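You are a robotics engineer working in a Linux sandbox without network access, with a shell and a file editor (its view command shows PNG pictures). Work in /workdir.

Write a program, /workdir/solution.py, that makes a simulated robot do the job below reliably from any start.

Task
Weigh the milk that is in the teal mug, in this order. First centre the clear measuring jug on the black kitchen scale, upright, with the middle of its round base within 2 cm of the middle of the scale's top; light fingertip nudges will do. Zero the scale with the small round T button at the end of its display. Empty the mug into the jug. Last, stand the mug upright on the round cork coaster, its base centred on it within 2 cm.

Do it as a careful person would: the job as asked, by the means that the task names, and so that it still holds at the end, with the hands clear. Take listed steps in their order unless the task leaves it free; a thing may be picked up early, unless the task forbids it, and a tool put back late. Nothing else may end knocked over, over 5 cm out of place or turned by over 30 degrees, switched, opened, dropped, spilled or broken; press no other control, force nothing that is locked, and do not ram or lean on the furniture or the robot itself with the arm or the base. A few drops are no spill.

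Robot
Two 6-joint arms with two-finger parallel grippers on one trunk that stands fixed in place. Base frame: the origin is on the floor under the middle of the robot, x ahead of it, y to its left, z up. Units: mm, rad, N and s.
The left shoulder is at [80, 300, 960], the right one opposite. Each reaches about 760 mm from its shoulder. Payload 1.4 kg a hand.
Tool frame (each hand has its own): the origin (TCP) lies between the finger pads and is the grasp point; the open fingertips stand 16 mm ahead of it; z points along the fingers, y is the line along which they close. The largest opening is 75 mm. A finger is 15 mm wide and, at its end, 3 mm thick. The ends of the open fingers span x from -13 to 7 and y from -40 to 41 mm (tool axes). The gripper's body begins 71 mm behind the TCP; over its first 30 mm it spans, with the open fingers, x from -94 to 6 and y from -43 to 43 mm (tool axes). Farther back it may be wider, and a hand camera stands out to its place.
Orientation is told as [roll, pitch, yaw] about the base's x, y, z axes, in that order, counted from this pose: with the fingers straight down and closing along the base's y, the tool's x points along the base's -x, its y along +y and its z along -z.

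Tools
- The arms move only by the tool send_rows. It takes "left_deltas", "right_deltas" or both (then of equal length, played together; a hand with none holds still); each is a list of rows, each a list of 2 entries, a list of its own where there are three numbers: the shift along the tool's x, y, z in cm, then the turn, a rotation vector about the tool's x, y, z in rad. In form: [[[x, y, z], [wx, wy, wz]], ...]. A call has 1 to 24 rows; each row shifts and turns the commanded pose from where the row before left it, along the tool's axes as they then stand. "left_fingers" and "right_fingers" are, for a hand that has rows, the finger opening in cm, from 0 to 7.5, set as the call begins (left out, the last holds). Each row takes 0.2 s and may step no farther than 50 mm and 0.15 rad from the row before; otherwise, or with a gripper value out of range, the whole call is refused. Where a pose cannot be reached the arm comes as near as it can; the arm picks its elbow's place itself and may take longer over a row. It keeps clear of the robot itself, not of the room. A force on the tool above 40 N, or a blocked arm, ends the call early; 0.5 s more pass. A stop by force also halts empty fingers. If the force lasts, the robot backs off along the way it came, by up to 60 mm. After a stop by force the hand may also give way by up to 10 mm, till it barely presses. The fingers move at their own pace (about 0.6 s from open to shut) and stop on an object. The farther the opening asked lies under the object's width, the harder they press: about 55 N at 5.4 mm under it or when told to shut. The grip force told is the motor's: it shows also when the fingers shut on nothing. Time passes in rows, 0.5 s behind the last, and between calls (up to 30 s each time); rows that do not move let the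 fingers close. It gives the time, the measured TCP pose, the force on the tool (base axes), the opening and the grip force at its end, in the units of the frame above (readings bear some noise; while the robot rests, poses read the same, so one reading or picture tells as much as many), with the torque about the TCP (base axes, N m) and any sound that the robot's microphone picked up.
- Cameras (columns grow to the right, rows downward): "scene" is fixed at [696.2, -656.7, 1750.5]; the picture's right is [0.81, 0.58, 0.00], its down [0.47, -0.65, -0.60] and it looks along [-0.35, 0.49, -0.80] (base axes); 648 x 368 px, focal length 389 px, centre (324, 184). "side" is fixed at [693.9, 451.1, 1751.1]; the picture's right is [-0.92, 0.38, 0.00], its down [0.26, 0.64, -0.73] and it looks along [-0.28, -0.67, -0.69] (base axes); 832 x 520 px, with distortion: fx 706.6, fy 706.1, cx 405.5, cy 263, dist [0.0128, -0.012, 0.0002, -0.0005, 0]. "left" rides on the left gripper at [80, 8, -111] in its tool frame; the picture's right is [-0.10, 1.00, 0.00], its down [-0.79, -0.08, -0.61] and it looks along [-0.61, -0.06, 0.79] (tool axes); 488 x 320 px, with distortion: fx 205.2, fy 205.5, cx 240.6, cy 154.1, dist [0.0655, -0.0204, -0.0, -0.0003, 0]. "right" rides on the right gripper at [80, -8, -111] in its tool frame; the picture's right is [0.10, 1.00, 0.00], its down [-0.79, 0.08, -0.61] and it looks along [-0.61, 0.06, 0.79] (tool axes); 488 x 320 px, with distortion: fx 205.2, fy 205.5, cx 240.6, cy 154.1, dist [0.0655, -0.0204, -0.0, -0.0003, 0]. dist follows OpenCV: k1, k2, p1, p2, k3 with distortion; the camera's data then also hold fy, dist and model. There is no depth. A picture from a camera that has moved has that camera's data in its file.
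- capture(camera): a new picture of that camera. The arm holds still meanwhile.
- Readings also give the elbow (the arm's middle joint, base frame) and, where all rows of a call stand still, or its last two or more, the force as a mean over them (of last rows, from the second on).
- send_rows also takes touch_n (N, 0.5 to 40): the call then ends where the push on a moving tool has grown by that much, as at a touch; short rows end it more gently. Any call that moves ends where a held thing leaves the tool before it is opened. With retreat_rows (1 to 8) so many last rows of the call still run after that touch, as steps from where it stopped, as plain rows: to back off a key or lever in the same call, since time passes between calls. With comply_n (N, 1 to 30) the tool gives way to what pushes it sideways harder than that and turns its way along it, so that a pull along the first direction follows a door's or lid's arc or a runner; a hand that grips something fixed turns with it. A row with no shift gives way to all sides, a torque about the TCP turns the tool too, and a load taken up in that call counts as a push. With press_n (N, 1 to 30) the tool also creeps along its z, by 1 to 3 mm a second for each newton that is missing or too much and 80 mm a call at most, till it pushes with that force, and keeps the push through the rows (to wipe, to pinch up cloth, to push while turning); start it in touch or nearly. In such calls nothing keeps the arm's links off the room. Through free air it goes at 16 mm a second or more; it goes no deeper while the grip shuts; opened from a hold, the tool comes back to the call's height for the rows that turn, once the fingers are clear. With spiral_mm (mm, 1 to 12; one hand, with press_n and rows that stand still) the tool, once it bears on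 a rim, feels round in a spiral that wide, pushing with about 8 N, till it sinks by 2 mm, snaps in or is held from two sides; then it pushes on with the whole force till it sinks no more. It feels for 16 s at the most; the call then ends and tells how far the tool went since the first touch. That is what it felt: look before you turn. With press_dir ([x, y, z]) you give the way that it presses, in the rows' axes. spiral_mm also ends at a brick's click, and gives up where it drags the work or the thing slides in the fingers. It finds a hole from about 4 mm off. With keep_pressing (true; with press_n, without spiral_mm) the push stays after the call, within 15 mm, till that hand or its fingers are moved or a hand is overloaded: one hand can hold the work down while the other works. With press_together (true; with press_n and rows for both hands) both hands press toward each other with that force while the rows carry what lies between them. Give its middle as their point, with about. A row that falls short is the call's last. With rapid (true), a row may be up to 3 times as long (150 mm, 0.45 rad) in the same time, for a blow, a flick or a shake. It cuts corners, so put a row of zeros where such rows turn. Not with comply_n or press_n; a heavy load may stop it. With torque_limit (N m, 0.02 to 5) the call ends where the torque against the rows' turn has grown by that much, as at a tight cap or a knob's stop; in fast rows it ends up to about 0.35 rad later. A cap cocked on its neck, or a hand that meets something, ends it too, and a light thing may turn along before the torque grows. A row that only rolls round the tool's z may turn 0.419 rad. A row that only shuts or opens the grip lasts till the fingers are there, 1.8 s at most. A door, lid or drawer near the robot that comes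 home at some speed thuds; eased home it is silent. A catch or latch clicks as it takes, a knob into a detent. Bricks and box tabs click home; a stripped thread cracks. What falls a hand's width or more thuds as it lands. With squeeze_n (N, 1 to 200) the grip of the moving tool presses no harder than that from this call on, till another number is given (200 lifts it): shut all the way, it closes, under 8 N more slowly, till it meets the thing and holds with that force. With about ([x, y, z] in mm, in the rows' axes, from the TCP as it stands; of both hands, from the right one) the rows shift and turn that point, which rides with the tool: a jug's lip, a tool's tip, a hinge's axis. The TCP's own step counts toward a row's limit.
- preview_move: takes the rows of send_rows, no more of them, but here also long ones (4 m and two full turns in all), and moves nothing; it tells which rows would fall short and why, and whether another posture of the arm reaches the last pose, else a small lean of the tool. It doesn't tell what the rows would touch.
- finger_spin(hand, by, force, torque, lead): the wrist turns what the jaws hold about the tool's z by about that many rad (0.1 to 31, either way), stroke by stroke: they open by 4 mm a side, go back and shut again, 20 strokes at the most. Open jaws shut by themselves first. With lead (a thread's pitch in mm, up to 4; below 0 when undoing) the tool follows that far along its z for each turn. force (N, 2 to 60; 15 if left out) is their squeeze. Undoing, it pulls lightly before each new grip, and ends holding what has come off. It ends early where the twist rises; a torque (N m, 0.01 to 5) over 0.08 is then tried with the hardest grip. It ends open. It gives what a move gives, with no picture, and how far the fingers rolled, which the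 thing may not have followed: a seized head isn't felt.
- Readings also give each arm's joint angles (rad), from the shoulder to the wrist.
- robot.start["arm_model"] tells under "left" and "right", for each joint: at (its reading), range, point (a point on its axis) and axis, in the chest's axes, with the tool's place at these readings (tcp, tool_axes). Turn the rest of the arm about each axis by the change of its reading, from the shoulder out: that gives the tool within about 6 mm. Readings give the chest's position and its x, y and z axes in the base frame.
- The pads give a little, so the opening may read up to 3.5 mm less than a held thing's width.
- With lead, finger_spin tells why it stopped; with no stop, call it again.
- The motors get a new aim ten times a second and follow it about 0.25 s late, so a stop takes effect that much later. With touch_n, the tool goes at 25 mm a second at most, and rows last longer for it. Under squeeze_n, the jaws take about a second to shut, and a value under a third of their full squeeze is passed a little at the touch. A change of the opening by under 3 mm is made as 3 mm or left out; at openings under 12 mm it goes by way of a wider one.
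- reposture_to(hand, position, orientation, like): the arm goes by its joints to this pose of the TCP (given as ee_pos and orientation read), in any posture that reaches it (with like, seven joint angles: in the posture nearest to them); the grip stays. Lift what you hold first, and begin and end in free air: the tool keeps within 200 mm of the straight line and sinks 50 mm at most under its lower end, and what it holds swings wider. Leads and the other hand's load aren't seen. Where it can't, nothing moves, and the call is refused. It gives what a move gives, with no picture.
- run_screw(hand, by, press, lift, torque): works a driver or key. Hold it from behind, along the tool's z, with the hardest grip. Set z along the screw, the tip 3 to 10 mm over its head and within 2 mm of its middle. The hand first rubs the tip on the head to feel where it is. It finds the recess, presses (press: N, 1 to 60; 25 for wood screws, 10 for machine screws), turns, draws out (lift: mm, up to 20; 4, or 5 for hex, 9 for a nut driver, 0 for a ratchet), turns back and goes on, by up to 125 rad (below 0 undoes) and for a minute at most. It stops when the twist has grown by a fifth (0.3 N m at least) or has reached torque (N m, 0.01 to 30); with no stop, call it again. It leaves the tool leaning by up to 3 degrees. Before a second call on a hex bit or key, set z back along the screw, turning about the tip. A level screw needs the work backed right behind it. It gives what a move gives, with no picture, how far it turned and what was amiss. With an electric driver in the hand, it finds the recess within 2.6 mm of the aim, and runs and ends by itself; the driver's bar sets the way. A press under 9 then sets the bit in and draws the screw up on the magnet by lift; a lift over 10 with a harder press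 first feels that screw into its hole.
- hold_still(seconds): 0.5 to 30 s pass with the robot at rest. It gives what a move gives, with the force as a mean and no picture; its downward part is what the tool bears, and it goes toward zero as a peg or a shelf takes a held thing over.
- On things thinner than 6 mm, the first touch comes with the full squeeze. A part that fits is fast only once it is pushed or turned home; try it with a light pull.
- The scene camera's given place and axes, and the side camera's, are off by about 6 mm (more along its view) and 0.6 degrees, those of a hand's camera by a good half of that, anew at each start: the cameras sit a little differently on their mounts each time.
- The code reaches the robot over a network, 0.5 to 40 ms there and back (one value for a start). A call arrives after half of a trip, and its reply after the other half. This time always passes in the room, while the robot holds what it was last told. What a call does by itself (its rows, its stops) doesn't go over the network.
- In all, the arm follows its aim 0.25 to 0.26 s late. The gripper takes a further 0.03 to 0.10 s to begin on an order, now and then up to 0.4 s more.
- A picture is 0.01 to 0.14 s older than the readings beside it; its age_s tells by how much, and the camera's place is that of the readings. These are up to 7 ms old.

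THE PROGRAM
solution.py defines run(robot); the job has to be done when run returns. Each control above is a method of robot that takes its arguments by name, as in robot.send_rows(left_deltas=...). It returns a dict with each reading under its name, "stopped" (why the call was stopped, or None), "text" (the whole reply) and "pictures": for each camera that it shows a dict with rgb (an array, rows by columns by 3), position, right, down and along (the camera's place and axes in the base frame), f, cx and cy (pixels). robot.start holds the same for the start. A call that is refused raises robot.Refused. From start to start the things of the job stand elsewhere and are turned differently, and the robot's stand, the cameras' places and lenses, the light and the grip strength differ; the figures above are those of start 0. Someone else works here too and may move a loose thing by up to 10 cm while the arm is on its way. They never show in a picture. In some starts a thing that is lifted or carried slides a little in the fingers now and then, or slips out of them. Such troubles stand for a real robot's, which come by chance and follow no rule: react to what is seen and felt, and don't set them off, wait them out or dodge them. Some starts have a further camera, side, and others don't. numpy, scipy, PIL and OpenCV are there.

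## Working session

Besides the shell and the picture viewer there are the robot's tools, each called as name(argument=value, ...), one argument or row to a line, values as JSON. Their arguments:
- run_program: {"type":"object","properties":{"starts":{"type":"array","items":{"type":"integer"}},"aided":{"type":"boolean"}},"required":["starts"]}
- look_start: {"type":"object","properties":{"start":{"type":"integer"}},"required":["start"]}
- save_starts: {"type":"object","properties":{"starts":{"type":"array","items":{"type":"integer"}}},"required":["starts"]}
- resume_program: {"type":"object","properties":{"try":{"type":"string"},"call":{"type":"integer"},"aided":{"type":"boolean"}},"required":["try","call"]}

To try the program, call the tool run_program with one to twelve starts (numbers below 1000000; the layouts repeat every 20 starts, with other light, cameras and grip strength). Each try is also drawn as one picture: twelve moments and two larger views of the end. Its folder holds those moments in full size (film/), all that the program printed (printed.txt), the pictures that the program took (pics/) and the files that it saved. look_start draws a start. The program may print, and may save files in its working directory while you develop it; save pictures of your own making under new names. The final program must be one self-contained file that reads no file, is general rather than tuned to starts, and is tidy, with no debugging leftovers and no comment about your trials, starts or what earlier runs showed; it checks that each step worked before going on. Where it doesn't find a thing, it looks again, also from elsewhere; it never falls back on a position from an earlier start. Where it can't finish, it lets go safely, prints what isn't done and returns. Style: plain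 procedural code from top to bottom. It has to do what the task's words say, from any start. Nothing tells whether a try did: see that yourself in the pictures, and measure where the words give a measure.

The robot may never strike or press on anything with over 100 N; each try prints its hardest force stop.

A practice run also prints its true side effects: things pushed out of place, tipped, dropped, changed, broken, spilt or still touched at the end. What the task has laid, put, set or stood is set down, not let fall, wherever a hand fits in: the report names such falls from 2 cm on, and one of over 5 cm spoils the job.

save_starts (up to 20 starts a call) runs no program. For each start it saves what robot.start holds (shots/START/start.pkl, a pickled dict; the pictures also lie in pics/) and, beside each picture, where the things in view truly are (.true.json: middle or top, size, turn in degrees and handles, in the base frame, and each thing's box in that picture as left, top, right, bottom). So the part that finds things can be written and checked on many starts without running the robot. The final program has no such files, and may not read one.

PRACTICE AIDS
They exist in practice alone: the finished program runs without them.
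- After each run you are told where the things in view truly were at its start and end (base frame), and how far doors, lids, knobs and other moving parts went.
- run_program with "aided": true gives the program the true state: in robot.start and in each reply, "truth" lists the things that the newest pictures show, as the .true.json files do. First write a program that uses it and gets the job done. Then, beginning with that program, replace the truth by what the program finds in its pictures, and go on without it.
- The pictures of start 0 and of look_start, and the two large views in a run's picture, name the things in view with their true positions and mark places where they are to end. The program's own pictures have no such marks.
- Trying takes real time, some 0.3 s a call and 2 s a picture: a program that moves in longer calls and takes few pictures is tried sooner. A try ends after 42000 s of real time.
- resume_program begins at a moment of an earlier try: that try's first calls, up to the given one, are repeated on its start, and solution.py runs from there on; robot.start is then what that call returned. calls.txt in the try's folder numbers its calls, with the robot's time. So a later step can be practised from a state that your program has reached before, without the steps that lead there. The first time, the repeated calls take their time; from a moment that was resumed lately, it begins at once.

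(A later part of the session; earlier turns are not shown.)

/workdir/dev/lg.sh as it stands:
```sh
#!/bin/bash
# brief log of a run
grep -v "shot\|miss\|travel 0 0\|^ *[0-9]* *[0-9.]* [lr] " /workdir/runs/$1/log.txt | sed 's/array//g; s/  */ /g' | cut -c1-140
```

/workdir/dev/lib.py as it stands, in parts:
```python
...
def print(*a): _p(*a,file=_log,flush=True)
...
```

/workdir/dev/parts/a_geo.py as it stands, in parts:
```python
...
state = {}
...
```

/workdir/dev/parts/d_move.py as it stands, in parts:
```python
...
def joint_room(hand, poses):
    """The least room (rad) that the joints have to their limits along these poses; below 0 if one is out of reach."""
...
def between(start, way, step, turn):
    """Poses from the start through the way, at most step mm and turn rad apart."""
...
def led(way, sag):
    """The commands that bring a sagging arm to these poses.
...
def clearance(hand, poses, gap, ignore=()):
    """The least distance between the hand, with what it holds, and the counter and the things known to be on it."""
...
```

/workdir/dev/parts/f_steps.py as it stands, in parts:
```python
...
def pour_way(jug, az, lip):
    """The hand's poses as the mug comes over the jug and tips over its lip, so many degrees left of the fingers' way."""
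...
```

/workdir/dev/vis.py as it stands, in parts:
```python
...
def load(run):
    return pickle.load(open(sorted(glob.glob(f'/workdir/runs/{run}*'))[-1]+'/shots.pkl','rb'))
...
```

```bash
cd /workdir/dev/parts; cat e_look.py; cd ..; cat devlog.py t38.py build.py; cat ../runs/014_start30/printed.txt | tail; tail -30 ../runs/014_start30/log.txt | cut -c1-200
```

```text
# ---------------------------------------------------------------- looking for things
# A thing has an origin, the tilt that the camera's error gives it, and a yaw: of the mug and the
# jug, the way that the handle points.

def axes_of(thing):
    return thing["tilt"] @ about_z(thing["yaw"])


def bearing_of(thing):
    """The azimuth at which a thing lies from the right shoulder."""
    return azimuth(thing["origin"] - state["arm"]["right"]["point"][0])


def recognise(name, view, near=None, reach=150):
    """The scale, the mug or the coaster in this view, or None."""
    if name == "scale":
        pose, score = find_scale(view, near)
        good, yaw = score > (0.4 if near is None else 0.6), pose[2]
    elif name == "mug":
        pose, score, teal = find_mug(view, near, reach)
        good, yaw = score > 0.35 and teal > 0.3, None
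    else:
        taken = [(state["things"][other]["origin"], size) for other, size in (("scale", 120), ("mug", 50)) if other in state["things"]]
        pose, score = find_coaster(view, near, reach, taken)
        good, yaw = score > (0.35 if near is None else 0.24), 0.0
    origin, axes = frame_of(view, pose)
    dev_seen(name, origin, pose, score)  #DEV
    return {"origin": origin, "tilt": axes @ about_z(-pose[2]), "yaw": yaw, "view": view, "score": score} if good else None


def sightings(hand, name):
    """Places where a thing seems to be: as last known, then in view after view, with the hand drawn back to look too."""
    if name in state["things"]:
        yield state["things"][name]
    for bearing in (None, 0, 25, -25, 50):
        cameras = state["fixed"]
        if bearing is not None:
            az = -HANDS[hand] * bearing
            lookout = state["arm"][hand]["point"][0] * [1, 1, 0] + 220 * level(az) + (COUNTER + 160) * UP, aim(az, 66)
            if not possible(hand, [lookout], 75, 25):
                continue
            travel(hand, lookout, None if sag_of(hand).any() else 75)
            cameras = cameras + [hand]
        seen = [recognise(name, look(camera)) for camera in cameras]
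        yield from sorted(filter(None, seen), key=lambda thing: -thing["score"])


def locate(hand, name):
    for thing in sightings(hand, name):
        state["things"][name] = thing
        return thing
    raise Failed(f"the {name} is nowhere to be seen")


def inspect(hand, name, viewpoint, gap=75):
    """Sees a thing from close by, with the hand at viewpoint(thing); searches on where it is not there."""
    for thing in sightings(hand, name):
        for _ in range(3):
            state["things"][name] = thing
            goal = viewpoint(thing)
            if goal is None:
                break
            if np.linalg.norm(goal[0] - tool(hand)[0]) > (45 if hand == "left" else 20) or np.trace(goal[1].T @ tool(hand)[1]) < 2.97:
                travel(hand, goal, gap)
            seen = recognise(name, look(hand), thing["origin"])
            if seen is None:
                break
            if np.linalg.norm((seen["origin"] - thing["origin"])[:2]) < 45:
                state["things"][name] = seen
                return seen
            thing = seen
    raise Failed(f"the {name} is not to be found within reach")


def first_possible(hand, choices, gap, margin=12, ignore=()):
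    """The first of these lists of poses that the hand can take, or None."""
    return next((poses for poses in choices if possible(hand, poses, gap, margin, ignore)), None)


def scale_viewpoint(hand, scale):
    """A pose beside the scale's near end from which the hand's camera sees all of it."""
    offset, az, steepest = ((-165, 110, 150), -30, 48) if hand == "left" else ((-165, -85, 115), 22, 60)
    upright = dict(scale, tilt=np.eye(3))
    poses = first_possible(hand, ([fingertip_pose(upright, np.add(offset, [ahead, 0, 0]), az, pitch)]
                                  for ahead in (0, -40, 40, -80) for pitch in range(steepest, 34, -5)), 75)
    return poses and poses[0]


def watch_scale():
    """The left hand's view of the scale, told in the scale's frame."""
    scale = inspect("left", "scale", lambda thing: scale_viewpoint("left", thing))
    place, axes = tool("left")
    state["things"]["left hand"] = {"origin": (place - 75 * axes[:, 2]) * [1, 1, 0] + COUNTER * UP}
    return reframe(scale["view"], scale["origin"], axes_of(scale))


def fixed_views():
    """New views from those fixed cameras that see the scale, told in the scale's frame."""
    scale, views = state["things"]["scale"], []
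    for view in map(look, state["fixed"]):
        guess = np.r_[scale["origin"][:2], scale["yaw"], 0, 0, 0]
        pose, quality = fit_scale(view, climb(view, lambda tries: scale_votes(view, tries), guess, 15, 2)[0])
        log("   fixed", pose, quality)  #DEV
        if quality > 0.45:
            views.append(seen_from(view, pose))
    return views


def watch_jug(near=(0, 0), reach=130):
    """Where the middle of the jug's base is, in the scale's frame."""
    for _ in range(3):
        view = watch_scale()
        spot, votes = find_jug(view, near, reach)
        log("   see jug", spot, votes, state["rival"], "true", dev_jug(), "digits", digits_shown(view))  #DEV
        if votes > 0.3:
            scale = state["things"]["scale"]
            jug = state["things"].setdefault("jug", {"yaw": None})
            jug["origin"] = scale["origin"] + axes_of(scale) @ spot
            return spot
        near, reach = (0, 0), 160
        move("left", [shifted(tool("left"), -30 * UP)])
    raise Failed("the jug is not to be seen")


def jug_yaw(spot):
    """The way that the jug's handle points, by the votes of all cameras that see the scale."""
    shifts = lattice([-2.5, 0, 2.5], [-2.5, 0, 2.5], [0])
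    votes = sum(np.max([jug_handle_votes(view, spot + shift) for shift in shifts], 0)
                for view in fixed_views() or [watch_scale()])
    return state["things"]["scale"]["yaw"] + np.argmax(votes)


def mug_yaw(mug, expected):
    """The way that the mug's handle points. Where the mug hides it from the hand, other cameras help."""
    votes = handle_votes(reframe(mug["view"], mug["origin"], mug["tilt"]))
    log("   handle", votes.argmax(), votes.max(), "expected", expected)  #DEV
    for camera in state["fixed"]:
        if votes.max() < 0.15:
            view = look(camera)
            pose, support, teal = find_mug(view, mug["origin"], 35)
            if support > 0.6 and teal > 0.3:
                votes = votes + handle_votes(seen_from(view, pose))
            log("   handle", camera, support, teal, votes.argmax(), votes.max())  #DEV
    if expected is not None:
        votes = votes + 0.05 * np.exp(-(wrap(np.arange(360) - expected) / 20) ** 2)
    return float(np.argmax(votes))


def mug_view(view, origin, axes, slack):
    """The view, told as if a lifted mug with this pose stood on the counter; it tips about its handle."""
    return dict(reframe(view, origin - axes @ (COUNTER * UP), axes), pivot=(COUNTER + 55) * UP + [62, 0, 0], slack=slack)


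def held_mug():
    """The origin and axes of the mug in the right hand."""
    (place, axes), (origin, own) = tool("right"), state["held"]
    return place + axes @ origin, axes @ own


def check_hold():
    """Sees how the mug sits in the fingers, as it may have slid along its handle or tipped."""
    if gap_of("right") < 3:
        raise Stopped("the mug has left the fingers")
    view, (origin, axes) = mug_view(look("right"), *held_mug(), (10, 4)), state["held"]
    slides = np.arange(-50.0, 11, 2)
    inside, outside = mug_votes(view, np.outer(COUNTER + slides, UP))
    pose, support, teal = fit_mug(view, [0, 0, 0, slides[np.argmax(inside - outside)], 0, 0], 1.0)
    if support > 0.35 and teal > 0.25:
        shift, turn = frame_of(view, pose)
        origin, axes = state["held"] = origin + axes @ (shift - COUNTER * UP), axes @ turn
    height, pitch = -origin @ axes[:, 2], np.degrees(np.arcsin(-axes[2, 2]))
    log("   hold", pose, support, teal, "tcp", -origin @ axes, "pitch", pitch)  #DEV
    if height > 70 or pitch < GRASP_PITCH - 18:
        raise Stopped("the mug has slid in the fingers")


def reading_error():
    """How far the held mug lies from where the readings put it, by the cameras that see both it and the scale."""
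    views = [watch_scale()] + fixed_views()
    scale, (origin, axes) = state["things"]["scale"], held_mug()
    origin, axes = (origin - scale["origin"]) @ about_z(scale["yaw"]), about_z(-scale["yaw"]) @ axes
    weights, moment = np.eye(3) / 15 ** 2, np.zeros(3)
    for view in views:
        own = mug_view(view, origin, axes, (12, 2))
        pose, support, teal = find_mug(own, (0, 0), 35)
        if support > 0.35 and teal > 0.3:
            error = axes @ (placed(own, pose, UP * MUG_H / 2) - UP * (COUNTER + MUG_H / 2))
            ray = origin + axes @ UP * MUG_H / 2 + error - view["position"]
            depth = np.outer(ray, ray) / (ray @ ray)
            weight = (np.eye(3) - depth) / 3 ** 2 + depth / (0.05 * np.linalg.norm(ray)) ** 2
            weights, moment = weights + weight, moment + weight @ error
            log("      error", error)  #DEV
    return about_z(scale["yaw"]) @ np.linalg.solve(weights, moment)
# exec'd into the development build only
import pickle as _pk, os as _os
np.set_printoptions(precision=1,suppress=True,linewidth=200)
_dev={'truth':{},'shots':[],'tag':'','n':0}
def log(*a):
    with open('log.txt','a') as f: print(*[round(float(x),2) if isinstance(x,(float,np.floating)) else x for x in a],file=f)
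def tag(t):
    _dev['tag']=t; log('##',t,'call',_dev['n'])
    strip=lambda x:{k:strip(v) for k,v in x.items() if k not in('view','robot','pictures')} if isinstance(x,dict) else x
    _pk.dump(strip(state),open('state%d.pkl'%_dev['n'],'wb'))
def dev_restore(robot,run,n):
    state.update(_pk.load(open('/workdir/runs/%s/state%d.pkl'%(run,n),'rb'))); state['robot']=robot; _dev['n']=n; dev_begin(robot)
def dev_reply(control,arguments,reply):
    _dev['n']+=1
    for t in reply.get('truth') or []: _dev['truth'][t['name']]=t
    if control=='capture':
        cam=arguments['camera']; p=dict(reply['pictures'][cam])
        p.update(tag=_dev['tag'],cam=cam,read={k:v for k,v in state['reading'].items() if k.startswith(('left_','right_','clock'))},truth=dict(_dev['truth']),mount=dict(state['mount']))
        _dev['shots'].append(p); _pk.dump(_dev['shots'],open('shots.pkl','wb')); log('   shot',len(_dev['shots'])-1,cam)
    x=[(k,reply[k]) for k in reply if 'out of reach' in k or 'sound' in k or 'hear' in k]
    if reply.get('stopped') or x: log('   !!',reply.get('stopped'),x)
def dev_move(h,way):
    p,R=tool(h); r=state['reading']
    log('  %3d %5.1f %s'%(_dev['n'],r['clock'],h[0]),p,'e',p-way[-1][0],np.degrees(rotation_vector(R@way[-1][1].T)),'F',r[h+'_contact_force'],'g',r[h+'_finger_gap'],r[h+'_grip_force'])
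def true(n):
    t=_dev['truth'].get(n)
    if t is None: return None
    c=np.array(t['centre'],float); c[2]=t['foot_top_z'][0]
    c-={'mug':19.5,'measuring jug':15}.get(n,0)*level(t['yaw'])
    return c,t['yaw'],t['tilt']
def dev_begin(robot):
    for t in robot.start.get('truth') or []: _dev['truth'][t['name']]=t
def dev_seen(name,origin,pose,score):
    t=true({'scale':'kitchen scale'}.get(name,name))
    log('   see',name,pose,score,'-true',t and origin-t[0])
def dev_jug():
    a,b=true('measuring jug'),true('kitchen scale')
    return a and b and ((a[0]-b[0])[:2],a[1],a[2])
def dev_lip(lip):
    o,A=held_mug(); L=o+A@(MUG_R*level(180+lip)+MUG_H*UP); t=_dev['truth'].get('mug'); j=true('measuring jug')
    if t and j:
        e=t['centre']-(o+A@[19.5,0,47.5]); log('      true lip',L+e-j[0]-JUG_H*UP,'tilt',t['tilt'],'true-believed',e,'jug true-believed',j[0]-state['things']['jug']['origin'])
from per import *
import time
def log(*a): pass
I=np.eye(3)
for s in range(20):
    d,T=start(s); state.update(arm={h:arm_model(d,h) for h in HANDS},sag=np.array([-8,0,17.,0,-29,0]),held=None,things={}); t=time.time()
    sc=np.r_[T['kitchen scale']['centre'][:2],920]; m=np.r_[np.array(T['mug']['centre'][:2])-[0,19.5],920]; co=np.r_[T['coaster']['centre'][:2],920]
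    th=state['things']; th['scale']=dict(origin=sc,tilt=I,yaw=0); th['jug']=dict(origin=sc+18*UP,tilt=I,yaw=90); mug=th['mug']=dict(origin=m,tilt=I,yaw=90)
    L=scale_viewpoint('left',th['scale']); R=scale_viewpoint('right',th['scale']); th['left hand']=dict(origin=(L[0]-75*L[1][:,2])*[1,1,0]+920*UP)
    pit=lambda P: P and int(round(np.degrees(np.arcsin(-P[1][2,2])))); o=[s,pit(L),pit(R),int(clearance('right',[R],75))]
    b=azimuth(m-state['arm']['right']['point'][0]); o+=['view',pit(mug_viewpoint(mug))]
    for _ in range(5):
        g=handle_grasp(mug,mug['yaw'],GRASP_PITCH)
        if possible("right", [backed(g, 70, 25), g, shifted(g, 60 * UP)], 50, 12, ["mug","mug handle", "counter"]): o+=['grasp',mug['yaw']]; break
        try: p=plan_turn(mug); o.append(tuple(map(int,p))); o.append(pit(mug_viewpoint(mug,(p[0],)))); mug['yaw']+=p[3]-np.sign(p[3])*4
        except Failed: o.append('NO TURN'); break
    state['held']=(m-g[0])@g[1],g[1].T@axes_of(mug); del th['mug']
    try: az,lip=plan_pour(th['jug']['origin']); w=pour_way(th['jug']['origin'],az,lip); o+=['pour',az,lip,round(joint_room('right',led(w,1.3*state['sag'])),2),int(clearance('right',w,10))]
    except Failed: o.append('NO POUR')
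    state['sag']*=.6; b=azimuth(co-state['arm']['right']['point'][0])
    C=dict(origin=co,tilt=I); v=coaster_viewpoint(C); az=standing_azimuth(C); w=fingertip_pose(C, 104 * UP - 76 * level(az), az, 39); o+=['stand',v and round((v[0]-co)@level(b+90)),pit(v),int(clearance('right',[v],10)),round(az-b),int(clearance('right',[w],10)),round(joint_room('right',led([w],state['sag'])),2)]
    print(*o)
import sys,glob,re
final=len(sys.argv)>1 and sys.argv[1]=='final'
main=sys.argv[1] if len(sys.argv)>1 and not final else None
s=''.join(open(f).read() for f in sorted(glob.glob('/workdir/dev/parts/[a-z]_*.py')))
if final: s=''.join(l for l in s.splitlines(True) if '#DEV' not in l)
else:
    s+='\n\n'+open('/workdir/dev/devlog.py').read()
    if main: s+='\n\n'+open(main).read()
open('/workdir/solution.py','w').write(s)
compile(s,'solution','exec'); print(len(s.splitlines()),'lines')
Not done: empty the mug into the jug; stand the mug on the coaster; check that the jug is still centred (the jug is out of reach for pouring).
   75  90.6 r [ 613.  -308.   977.8] e [-2.6  0.9 -1. ] [ 0.2  0.4 -0.4] F [-6.1, -0.8, -0.8] g 50.0 0.1
   76  91.9 r [ 648.5 -335.4  979.1] e [-2.7  1.   4.3] [ 0.4 -0.8 -0.5] F [-11.7, -0.8, -2.6] g 50.0 0.1
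   77  92.6 r [ 652.7 -336.4  974.7] e [-1.2  1.   4.2] [ 0.3 -0.6 -0.1] F [-6.0, -1.1, -1.5] g 50.0 0.0
   at handle (array([ 698.2, -370.9,  920. ]), 146.0, 0)
   78  93.9 r [ 652.6 -336.5  974.9] e [0. 0. 0.] [0. 0. 0.] F [-3.3, -0.4, -0.1] g 9.5 53.9
   79  95.7 r [ 642.9 -336.6  988.8] e [-12.9   3.3 -42.5] [0.7 7.7 1.2] F [-13.6, -1.8, -9.8] g 9.5 54.7
      miss [ 8.3  0.2 26. ] [ 14.2 -10.7  -4.6] sag [  0.   0.   6.   0. -12.   0.]
   80  96.9 r [ 650.8 -336.1 1005.8] e [-11.8   4.  -52.3] [0.5 9.2 1.8] F [-10.7, -1.5, -8.6] g 9.5 54.1
      miss [ 0.4 -0.3  9. ] [ 3.9 -3.8 -1.6] sag [  1.6   0.8  23.   14.2 -22.7  -4.6]
   81  97.6 r [ 652.3 -335.6 1011.7] e [-10.1   4.8 -55.7] [0.5 9.4 1.7] F [3.4, -0.4, -5.5] g 9.5 53.9
      miss [-1.1 -0.8  3.1] [ 0.7 -0.6  0.4] sag [  0.1   1.2  28.8  18.1 -26.5  -6.2]
   lifted (array([ 697.8, -370.5,  953. ]), 144.0, 1)
   shot 24 right
   hold [1.8 0.1 0.  0.1 0.6 1.1] 0.63 0.53 tcp [56.  -0.1 55.3] pitch 31.09
   shot 25 left
   see scale [658.8   4.6   0.8  -4.    0.2   2.8] 0.94 -true [  0.3   5.3 -13.3]
   see jug [ 0.8  0.  18. ] 0.51 0.27 true (array([1.6, 0.7]), 73.0, 0) digits 1
## pour call 83
   84 100.5 r [ 653.9 -334.3 1006.9] e [-11.3   6.4 -38. ] [0.7 7.8 1.8] F [-7.0, -1.2, -5.2] g 9.5 54.2
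      miss [ -0.3  -2.2 -14.3] [-3.2  3.4  0. ] sag [  0.1   1.2  28.8  18.1 -26.5  -6.2]
   85 101.3 r [ 652.  -336.6  997.8] e [-13.4   6.3 -32.5] [0.7 7.2 1.8] F [-6.2, -1.1, -4.6] g 9.5 54.4
      miss [ 1.6  0.1 -5.2] [-1.3  1.6  0.1] sag [  2.2  -0.8  17.4  14.9 -23.1  -6.2]
   86 102.0 r [ 652.6 -336.3  989.2] e [-14.5   6.5 -35.8] [0.8 7.3 1.6] F [-3.6, 0.1, -3.5] g 9.5 54.1
      miss [ 1.  -0.2  3.4] [ 0.  -0.1  0.7] sag [  4.8  -0.8  13.5  13.6 -21.4  -6.1]
   over (array([ 697.6, -370.7,  930. ]), 143.0, 1) (array([ 523., -317.,  920.]), 133.0, 0)
   87 104.5 r [ 655.1 -335.8  975.6] e [1.9 0.9 3. ] [ 0.1 -0.7  0.2] F [-8.0, -1.8, -2.1] g 9.5 53.6
   on (array([ 700.6, -370.7,  920. ]), 143.0, 1)
   88 106.2 r [ 655.  -335.1  975.9] e [0. 0. 0.] [0. 0. 0.] F [0.5, 0.0, 0.0] g 49.4 0.0
   89 108.0 r [ 591.5 -287.7 1006.9] e [  1.1  -0.5 -10.7] [0.2 1.1 0.1] F [1.9, -0.9, -1.8] g 49.4 0.0
   left (array([ 700.6, -369.7,  920. ]), 143.0, 0)
```

```bash
cd /workdir/dev; cat > t57.py <<'E'
from per import *
import pickle
S=pickle.load(open('/workdir/runs/014_start30/state83.pkl','rb')); state.update(S)
print(state['sag'],state['held'][0],state['things']['jug'], state['things']['left hand'])
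jug=state['things']['jug']['origin']
for sag in (state['sag'],np.array([-8,0,17.,0,-29,0]),np.zeros(6)):
  print(sag)
  for lip in (60,75,90,105,120):
    o=[]
    for az in range(-10,71,10):
        way=pour_way(jug,az,lip)
        there, back = between(way[0], way, 50, 0.3), between(way[-1], way[-2:2:-1] + way[:1], 50, 0.3)
        o.append('%4d/%5.2f/%5.2f'%(clearance('right',there+back,10),joint_room('right',led(there,1.25*sag)),joint_room('right',led(back,.7*sag))))
    print(lip,*o)
E
python t57.py; grep -h "pour \[" ../runs/01[0-4]*/log.txt; for r in 014_start1 014_start26; do echo == $r; ./lg.sh $r | grep -v "see scale\|fixed"; done
```

```text
[  0.1   1.2  28.8  18.1 -26.5  -6.2] [18.4 -0.7 76.5] {'yaw': np.float64(92.96491187738076), 'origin': array([651.9,   5.3, 924.6]), 'tilt': array([[ 1.,  0.,  0.],
       [ 0.,  1., -0.],
       [-0.,  0.,  1.]])} {'origin': array([433.4, 146.6, 920. ])}
[  0.1   1.2  28.8  18.1 -26.5  -6.2]
60  -47/-1.00/-1.00  -46/-1.00/-1.00  -51/-1.00/-1.00  -77/-1.00/-1.00  -73/-1.00/-1.00  -79/-1.00/-1.00  -71/-1.00/-1.00  -51/-1.00/-1.00  -11/-1.00/-1.00
75  -72/-1.00/-1.00  -74/-1.00/-1.00  -78/-1.00/-1.00  -78/-1.00/-1.00  -77/-1.00/-1.00  -43/-1.00/-1.00   -1/-1.00/-1.00    6/-1.00/-1.00    9/-1.00/-1.00
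90  -79/-1.00/-1.00  -78/-1.00/-1.00  -76/-1.00/-1.00  -41/-1.00/ 0.16    1/-1.00/ 0.25    6/-1.00/ 0.31    6/-1.00/-1.00    6/-1.00/-1.00    6/-1.00/-1.00
105  -82/-1.00/-1.00  -50/-1.00/-1.00  -17/-1.00/ 0.16    5/-1.00/ 0.29    5/-1.00/ 0.41    5/-1.00/ 0.29    5/-1.00/-1.00    5/-1.00/-1.00    5/-1.00/-1.00
120  -65/-1.00/-1.00  -21/-1.00/ 0.08   -4/-1.00/ 0.11   -4/ 0.02/ 0.13   -4/ 0.03/ 0.14   -4/-1.00/ 0.05   -4/-1.00/-1.00   -4/-1.00/-1.00   -4/-1.00/-1.00
[ -8.   0.  17.   0. -29.   0.]
60  -47/-1.00/-1.00  -46/-1.00/-1.00  -51/-1.00/-1.00  -77/-1.00/-1.00  -73/-1.00/-1.00  -79/-1.00/-1.00  -71/-1.00/-1.00  -51/-1.00/-1.00  -11/-1.00/-1.00
75  -72/-1.00/-1.00  -74/-1.00/-1.00  -78/-1.00/-1.00  -78/-1.00/-1.00  -77/-1.00/-1.00  -43/-1.00/-1.00   -1/-1.00/-1.00    6/-1.00/-1.00    9/-1.00/-1.00
90  -79/-1.00/-1.00  -78/-1.00/-1.00  -76/-1.00/-1.00  -41/-1.00/ 0.09    1/-1.00/ 0.18    6/-1.00/ 0.24    6/-1.00/-1.00    6/-1.00/-1.00    6/-1.00/-1.00
105  -82/-1.00/-1.00  -50/-1.00/-1.00  -17/-1.00/ 0.11    5/ 0.03/ 0.24    5/ 0.17/ 0.35    5/ 0.07/ 0.40    5/-1.00/-1.00    5/-1.00/-1.00    5/-1.00/-1.00
120  -65/-1.00/-1.00  -21/-1.00/ 0.05   -4/-1.00/ 0.06   -4/-1.00/ 0.07   -4/-1.00/ 0.08   -4/-1.00/ 0.08   -4/-1.00/-1.00   -4/-1.00/-1.00   -4/-1.00/-1.00
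[0. 0. 0. 0. 0. 0.]
60  -47/-1.00/-1.00  -46/-1.00/-1.00  -51/-1.00/-1.00  -77/-1.00/-1.00  -73/-1.00/-1.00  -79/-1.00/-1.00  -71/-1.00/-1.00  -51/-1.00/-1.00  -11/-1.00/-1.00
75  -72/-1.00/-1.00  -74/-1.00/-1.00  -78/-1.00/-1.00  -78/-1.00/-1.00  -77/-1.00/-1.00  -43/-1.00/-1.00   -1/-1.00/-1.00    6/-1.00/-1.00    9/-1.00/-1.00
90  -79/-1.00/-1.00  -78/-1.00/-1.00  -76/-1.00/ 0.12  -41/-1.00/ 0.22    1/-1.00/ 0.26    6/-1.00/ 0.29    6/-1.00/-1.00    6/-1.00/-1.00    6/-1.00/-1.00
105  -82/-1.00/-1.00  -50/-1.00/ 0.05  -17/-1.00/ 0.19    5/ 0.10/ 0.29    5/ 0.21/ 0.38    5/-1.00/ 0.46    5/-1.00/-1.00    5/-1.00/-1.00    5/-1.00/-1.00
120  -65/-1.00/-1.00  -21/ 0.06/ 0.14   -4/ 0.06/ 0.16   -4/ 0.06/ 0.16   -4/ 0.06/ 0.17   -4/ 0.06/ 0.17   -4/-1.00/-1.00   -4/-1.00/-1.00   -4/-1.00/-1.00
   pour [ 11.8  16.3  40.  105. ]
   pour [ 8.6 11.1 50.  90. ]
   pour [  1.8   7.3  20.  105. ]
   pour [16.3 19.8 60.  90. ]
   pour [21.5 25.6 60.  90. ]
   pour [11.8 15.3 60.  90. ]
   pour [10.1 13.6 60.  90. ]
   pour [15.3 17.8 50.  90. ]
   pour [12.4 14.9 50.  90. ]
   pour [21.5 29.  60.  90. ]
   pour [ 9.8 12.3 50.  90. ]
   pour [14.7 18.2 60.  90. ]
   pour [ 16.6  21.1  30.  105. ]
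   pour [ 8.3 11.8 60.  90. ]
   pour [21.1 24.6 60.  90. ]
== 014_start1
 see mug [ 520.1 -289.8 0. 0.1 -0. 0. ] 0.87 -true [4.1 2.7 0.2]
 see mug [ 522.9 -289.6 -0. 0.2 0. 0. ] 0.93 -true [6.9 2.9 0.2]
 see coaster [ 483. -476.5 -0.1 -0.1 -0. -0. ] 0.47 -true [ 5. 4.5 -0.1]
 see coaster [ 482.2 -479. -0.1 0.1 0. -0. ] 0.6 -true [4.2 2. 0.1]
 see jug [ 38.5 -46.8 18. ] 0.7 0.38 true (([ 38., -45.]), 90.0, 0) digits 3
## slide jug call 8
 jug yaw 92.07 az 45 pitch 43.55
 see jug [ 39.2 -47.5 18. ] 0.64 0.34 true (([ 38., -45.]), 90.0, 0) digits 3
 see jug [ 49.2 -31.8 18. ] 0.61 0.24 true (([ 47.9, -29.5]), 105.0, 1) digits 3
 see jug [-3.8 -3.3 18. ] 0.52 0.17 true (([-4.4, -1.6]), 104.0, 1) digits 3
 see jug [-1.8 -1.8 18. ] 0.5 0.31 true (([-2.4, -0.6]), 104.0, 0) digits 3
 see jug [-1.5 -1.8 18. ] 0.54 0.36 true (([-3.4, 0.4]), 104.0, 0) digits 3
## tare call 32
 !! None [('heard', 'click')]
 heard click 1
## take mug call 39
 see mug [ 507.9 -287.7 -0. 5. -0.8 -4.3] 0.77 -true [ 1.1 3.1 13.7]
 handle 93 0.42 expected None
 mug yaw 93.0 true (([ 516. , -292.5, 920. ]), 90.0, 0)
## turn mug call 41
 plan -40.0 -1 42 80.0
 see mug [ 514. -283.4 0. 2.5 -0.1 -0.5] 0.9 -true [-0.9 8.9 3.4]
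 handle 93 0.58 expected 93.0
 mug yaw 93.0 true (([ 516. , -292.5, 920. ]), 90.0, 0)
 turned (([ 518.2, -290.4, 919. ]), 170.0, 2)
## take mug call 52
 see mug [ 505.3 -284.9 0. 4.6 -1.6 -5. ] 0.82 -true [-1.1 3. 14.9]
 handle 0 0.0 expected 173.0
 handle side 0.88 0.79 170 0.42
 mug yaw 170.0 true (([ 517.2, -291.4, 920. ]), 170.0, 0)
 see mug [ 513.7 -283.3 -0. 3.7 -1.8 -3.9] 0.77 -true [ 2.4 5.3 12.7]
 handle 0 0.0 expected 170.0
 handle side 0.88 0.81 170 0.45
 mug yaw 170.0 true (([ 517.2, -291.4, 920. ]), 170.0, 0)
 at handle (([ 517.2, -291.4, 920. ]), 170.0, 0)
 lifted (([ 512.1, -286.1, 951. ]), 168.0, 4)
 hold [ 4.4 0.7 -0. -2.2 0.2 -5.6] 0.67 0.4 tcp [53.6 -0.6 58. ] pitch 24.36
 see jug [-2.8 -1.5 18. ] 0.57 0.33 true (([-3.4, 0.4]), 104.0, 0) digits 1
## pour call 67
 pour [21.5 29. 60. 90. ]
 travel 0 40
 hold [-0.1 -0.9 -0. -0.2 0.3 -0.1] 0.72 0.69 tcp [53.7 0.2 58.3] pitch 24.27
 error [ 3. -19.1 3.2]
 error [ 11.2 -11.7 14.3]
 see jug [-2.2 -1.8 18. ] 0.56 0.31 true (([-3.4, 0.4]), 104.0, 0) digits 1
 error [ 3.3 -18.1 2.7]
 true lip [ 33.3 -31.7 97.5] tilt 27 true-believed [ 4.1 -1.9 -12.4] jug true-believed [ -2.9 15.8 -12.9]
 true lip [13.9 -3.1 68.3] tilt 43 true-believed [ 4.5 -1.5 -14. ] jug true-believed [ -2.9 15.8 -12.9]
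 true lip [ 3.1 4.7 17.3] tilt 109 true-believed [ 9. -0.4 -12.2] jug true-believed [ -2.9 15.8 -12.9]
 true lip [ 3.1 4.7 17.3] tilt 109 true-believed [ 9.2 -0.7 -12. ] jug true-believed [ -2.9 15.8 -12.9]
## stand call 85
 hold [-0.2 -0.5 -0. 0.1 -0.3 -0.2] 0.72 0.67 tcp [53.8 0.7 58.2] pitch 24.07
 travel 0 40
 see coaster [ 479.7 -479.7 -0. 7.1 -0.4 -1.7] 0.54 -true [5.8 0.3 9.7]
 hold [ 0.7 1.1 -0. 1.3 0.2 -0.8] 0.67 0.52 tcp [53.1 -0.4 57. ] pitch 23.27
 see coaster [ 525.4 -491.7 -0. -0.9 -3.9 8.5] 0.3 -true [ 27.3 -19.9 -14.7]
 over (([ 523.7, -498.2, 921. ]), 155.0, 8) (([ 479., -481., 920.]), 88.0, 0)
 on (([ 531.8, -499.9, 925. ]), 156.0, 3)
 left (([ 537.5, -506.5, 918. ]), 154.0, 10)
 see mug [ 531.6 -503.3 -0. 21.1 0.7 -1.4] 0.77 -true [-3.8 4.3 26. ]
 coaster under [ 4.5 7.5 -1. ] 0.26 [-58.5 25.5 2. ]
## take mug call 106
 see mug [ 532.2 -502.7 0. 26.8 0.7 0.8] 0.87 -true [-7. 5.4 26.5]
 handle 0 0.0 expected 156.9
 handle side 0.52 0.7 0 0.0
 handle scene 0.52 0.28 0 0.0
 mug yaw 157.0 true (([ 537.5, -506.5, 918. ]), 154.0, 10)
 see mug [ 534.1 -506. 0. 19.3 1.5 -2.2] 0.68 -true [-0.5 2.5 24.9]
 handle 0 0.0 expected 157.0
 handle side 0.47 0.73 0 0.0
 handle scene 0.48 0.26 0 0.0
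 mug yaw 157.0 true (([ 537.5, -506.5, 918. ]), 154.0, 10)
 at handle (([ 537.5, -506.5, 918. ]), 154.0, 10)
 lifted (([ 541.4, -510.9, 966. ]), 153.0, 9)
 hold [-0.6 2.2 0. 11. 1.4 -4.1] 0.57 0.42 tcp [58.5 -2.2 44.8] pitch 25.87
## stand call 133
 hold [-0.6 -0.3 0. 0.3 0. -0.7] 0.55 0.44 tcp [59. -1.9 44.5] pitch 25.16
 see coaster [ 479.2 -473.7 -0.1 7. -0.9 -1.8] 0.59 -true [ 6.8 3. 10.6]
 hold [ 0. 0.7 0. -0.6 -0.8 1. ] 0.65 0.49 tcp [59.1 -2.5 45. ] pitch 26.16
 see coaster [ 476.3 -472.8 -0. 8.7 -3.6 -1.1] 0.53 -true [ 1.5 -0.8 12.5]
 over (([ 483.5, -478.5, 942. ]), 154.0, 3) (([ 477., -479., 920.]), 87.0, 0)
 on (([ 482.5, -478.5, 926. ]), 154.0, 3)
 left (([ 480.5, -478.5, 927. ]), 154.0, 0)
 see mug [ 474.6 -473.1 0. 12.9 -2.6 -3.3] 0.87 -true [ 1.1 -0. 14.9]
 coaster under [-4.5 0. -1. ] 0.54 [-3.5 -0.5 -7. ]
 see jug [-2.5 -1.8 18. ] 0.54 0.36 true (([-3.4, 0.4]), 104.0, 0) digits 3
== 014_start26
 see mug [ 626.6 -338.7 -0. 0. -0. 0. ] 0.9 -true [-3.4 -5.2 0. ]
 see mug [ 623.2 -329.4 -0. 0.1 -0. 0. ] 0.97 -true [-6.8 4.1 0.1]
 see coaster [ 507.3 -366.1 -0. 0. -0. -0. ] 0.37 -true [-1.7 -6.1 -0. ]
 see coaster [ 503.5 -356.6 -0. -0.3 0. -0. ] 0.32 -true [-5.4 3.4 -0.4]
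 see jug [ 41. -49.2 18. ] 0.59 0.34 true (([ 38., -45.]), 90.0, 0) digits 3
## slide jug call 10
 jug yaw 84.39 az 45 pitch 16.0
 see jug [ 41. -49.2 18. ] 0.55 0.27 true (([ 38., -45.]), 90.0, 0) digits 3
 see jug [ 39. -60.8 18. ] 0.45 0.28 true (([ 35.6, -56.3]), 73.0, 1) digits 3
 see jug [-0.3 3.2 18. ] 0.46 0.13 true (([-0.6, 4.7]), 72.0, 1) digits 3
 travel 0 40
 see jug [ 1. 3.2 18. ] 0.5 0.27 true (([1.9, 4.6]), 74.0, 0) digits 3
## tare call 32
 !! None [('heard', 'click')]
 heard click 1
## take mug call 41
 see mug [ 627.8 -335.3 0. -5.9 1.3 0.4] 0.87 -true [-3. 1.1 -7. ]
 handle 90 0.56 expected None
 mug yaw 90.0 true (([ 630. , -333.5, 920. ]), 90.0, 0)
## turn mug call 43
 plan -40.0 -1 28 80.0
 see mug [ 628.3 -334.3 -0. -4.1 0.7 -0. ] 0.8 -true [-1.7 0.8 -5. ]
 handle 91 0.58 expected 90.0
 mug yaw 91.0 true (([ 630. , -333.5, 920. ]), 90.0, 0)
 turned (([ 629.2, -322.4, 919. ]), 170.0, 1)
## take mug call 55
 see mug [ 624.2 -323.2 -0. -7.1 1.7 -0.6] 0.8 -true [-4.7 3.1 -5.8]
 handle 0 0.0 expected 171.0
 handle side 0.93 0.78 171 0.02
 handle scene 0.95 0.76 170 0.14
 mug yaw 170.0 true (([ 630.2, -322.4, 920. ]), 170.0, 0)
 see mug [ 630.2 -322.8 0. -7.3 1.1 -0.1] 0.78 -true [ 0.1 1.1 -7.6]
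 handle 0 0.0 expected 170.0
 handle side 0.98 0.77 172 0.03
 handle scene 0.95 0.75 170 0.17
 mug yaw 170.0 true (([ 630.2, -322.4, 920. ]), 170.0, 0)
 at handle (([ 630.2, -322.4, 920. ]), 170.0, 0)
 lifted (([ 630.2, -322.4, 958. ]), 170.0, 1)
 hold [-0.9 0.7 0. 3.2 -0.3 -1.4] 0.68 0.37 tcp [58.8 -0.7 52.4] pitch 28.59
 see jug [ 1. 3.2 18. ] 0.5 0.27 true (([1.9, 4.6]), 74.0, 0) digits 0
## pour call 75
 pour [ 16.6 21.1 30. 105. ]
 travel 0 40
 hold [ 1.7 -0.3 -0. 0.1 0.4 0.6] 0.62 0.5 tcp [57. -0.4 52.3] pitch 29.15
 error [ 3.9 -17.4 -0.3]
 error [ 1.8 -16.5 17.2]
 error [ -5.7 -11. 5.6]
 see jug [ 2.5 2.5 18. ] 0.47 0.26 true (([1.9, 4.6]), 74.0, 0) digits 1
 error [-11.2 -5.9 -1.4]
 true lip [ 9.5 -25.5 93.3] tilt 34 true-believed [0.7 5. 5.5] jug true-believed [ 3. 10.7 7.7]
 true lip [13.9 -4.5 73.5] tilt 47 true-believed [-2.1 8. 4.7] jug true-believed [ 3. 10.7 7.7]
 true lip [-5.2 1.6 39.9] tilt 112 true-believed [-8.1 5.3 8.7] jug true-believed [ 3. 10.7 7.7]
 true lip [-5.3 1.5 39.9] tilt 112 true-believed [-8.2 5.3 9.1] jug true-believed [ 3. 10.7 7.7]
## stand call 92
 hold [ 0.4 -0.6 -0. 1.2 -0.6 0.3] 0.63 0.53 tcp [56.6 0.3 51.1] pitch 29.48
 travel 60 0
 see coaster [ 509.1 -361. -0. -0.4 0.8 3.4] 0.52 -true [-9.1 1.1 -6.7]
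 hold [-0.5 0.1 -0. -2.5 0.9 1.2] 0.67 0.53 tcp [57.2 0.1 53.4] pitch 30.65
 see coaster [ 507.5 -359.4 -0. -7.1 1.3 -0.4] 0.24 -true [-0.7 3.3 -6.8]
 over (([ 505.4, -360. , 937. ]), 174.0, 4) (([ 509., -360., 920.]), 5.0, 0)
 on (([ 507.4, -361. , 926. ]), 174.0, 2)
 left (([ 505.4, -361. , 927. ]), 174.0, 0)
 see mug [ 499.5 -360.2 0. -1.1 1.6 -0.7] 0.87 -true [-4.4 4.4 -7. ]
 coaster under [-3. 0. -1.] 0.43 [ 3.6 1. -7. ]
 see jug [ 1.8 2.5 18. ] 0.45 0.24 true (([0.6, 4.7]), 73.0, 0) digits 3
```

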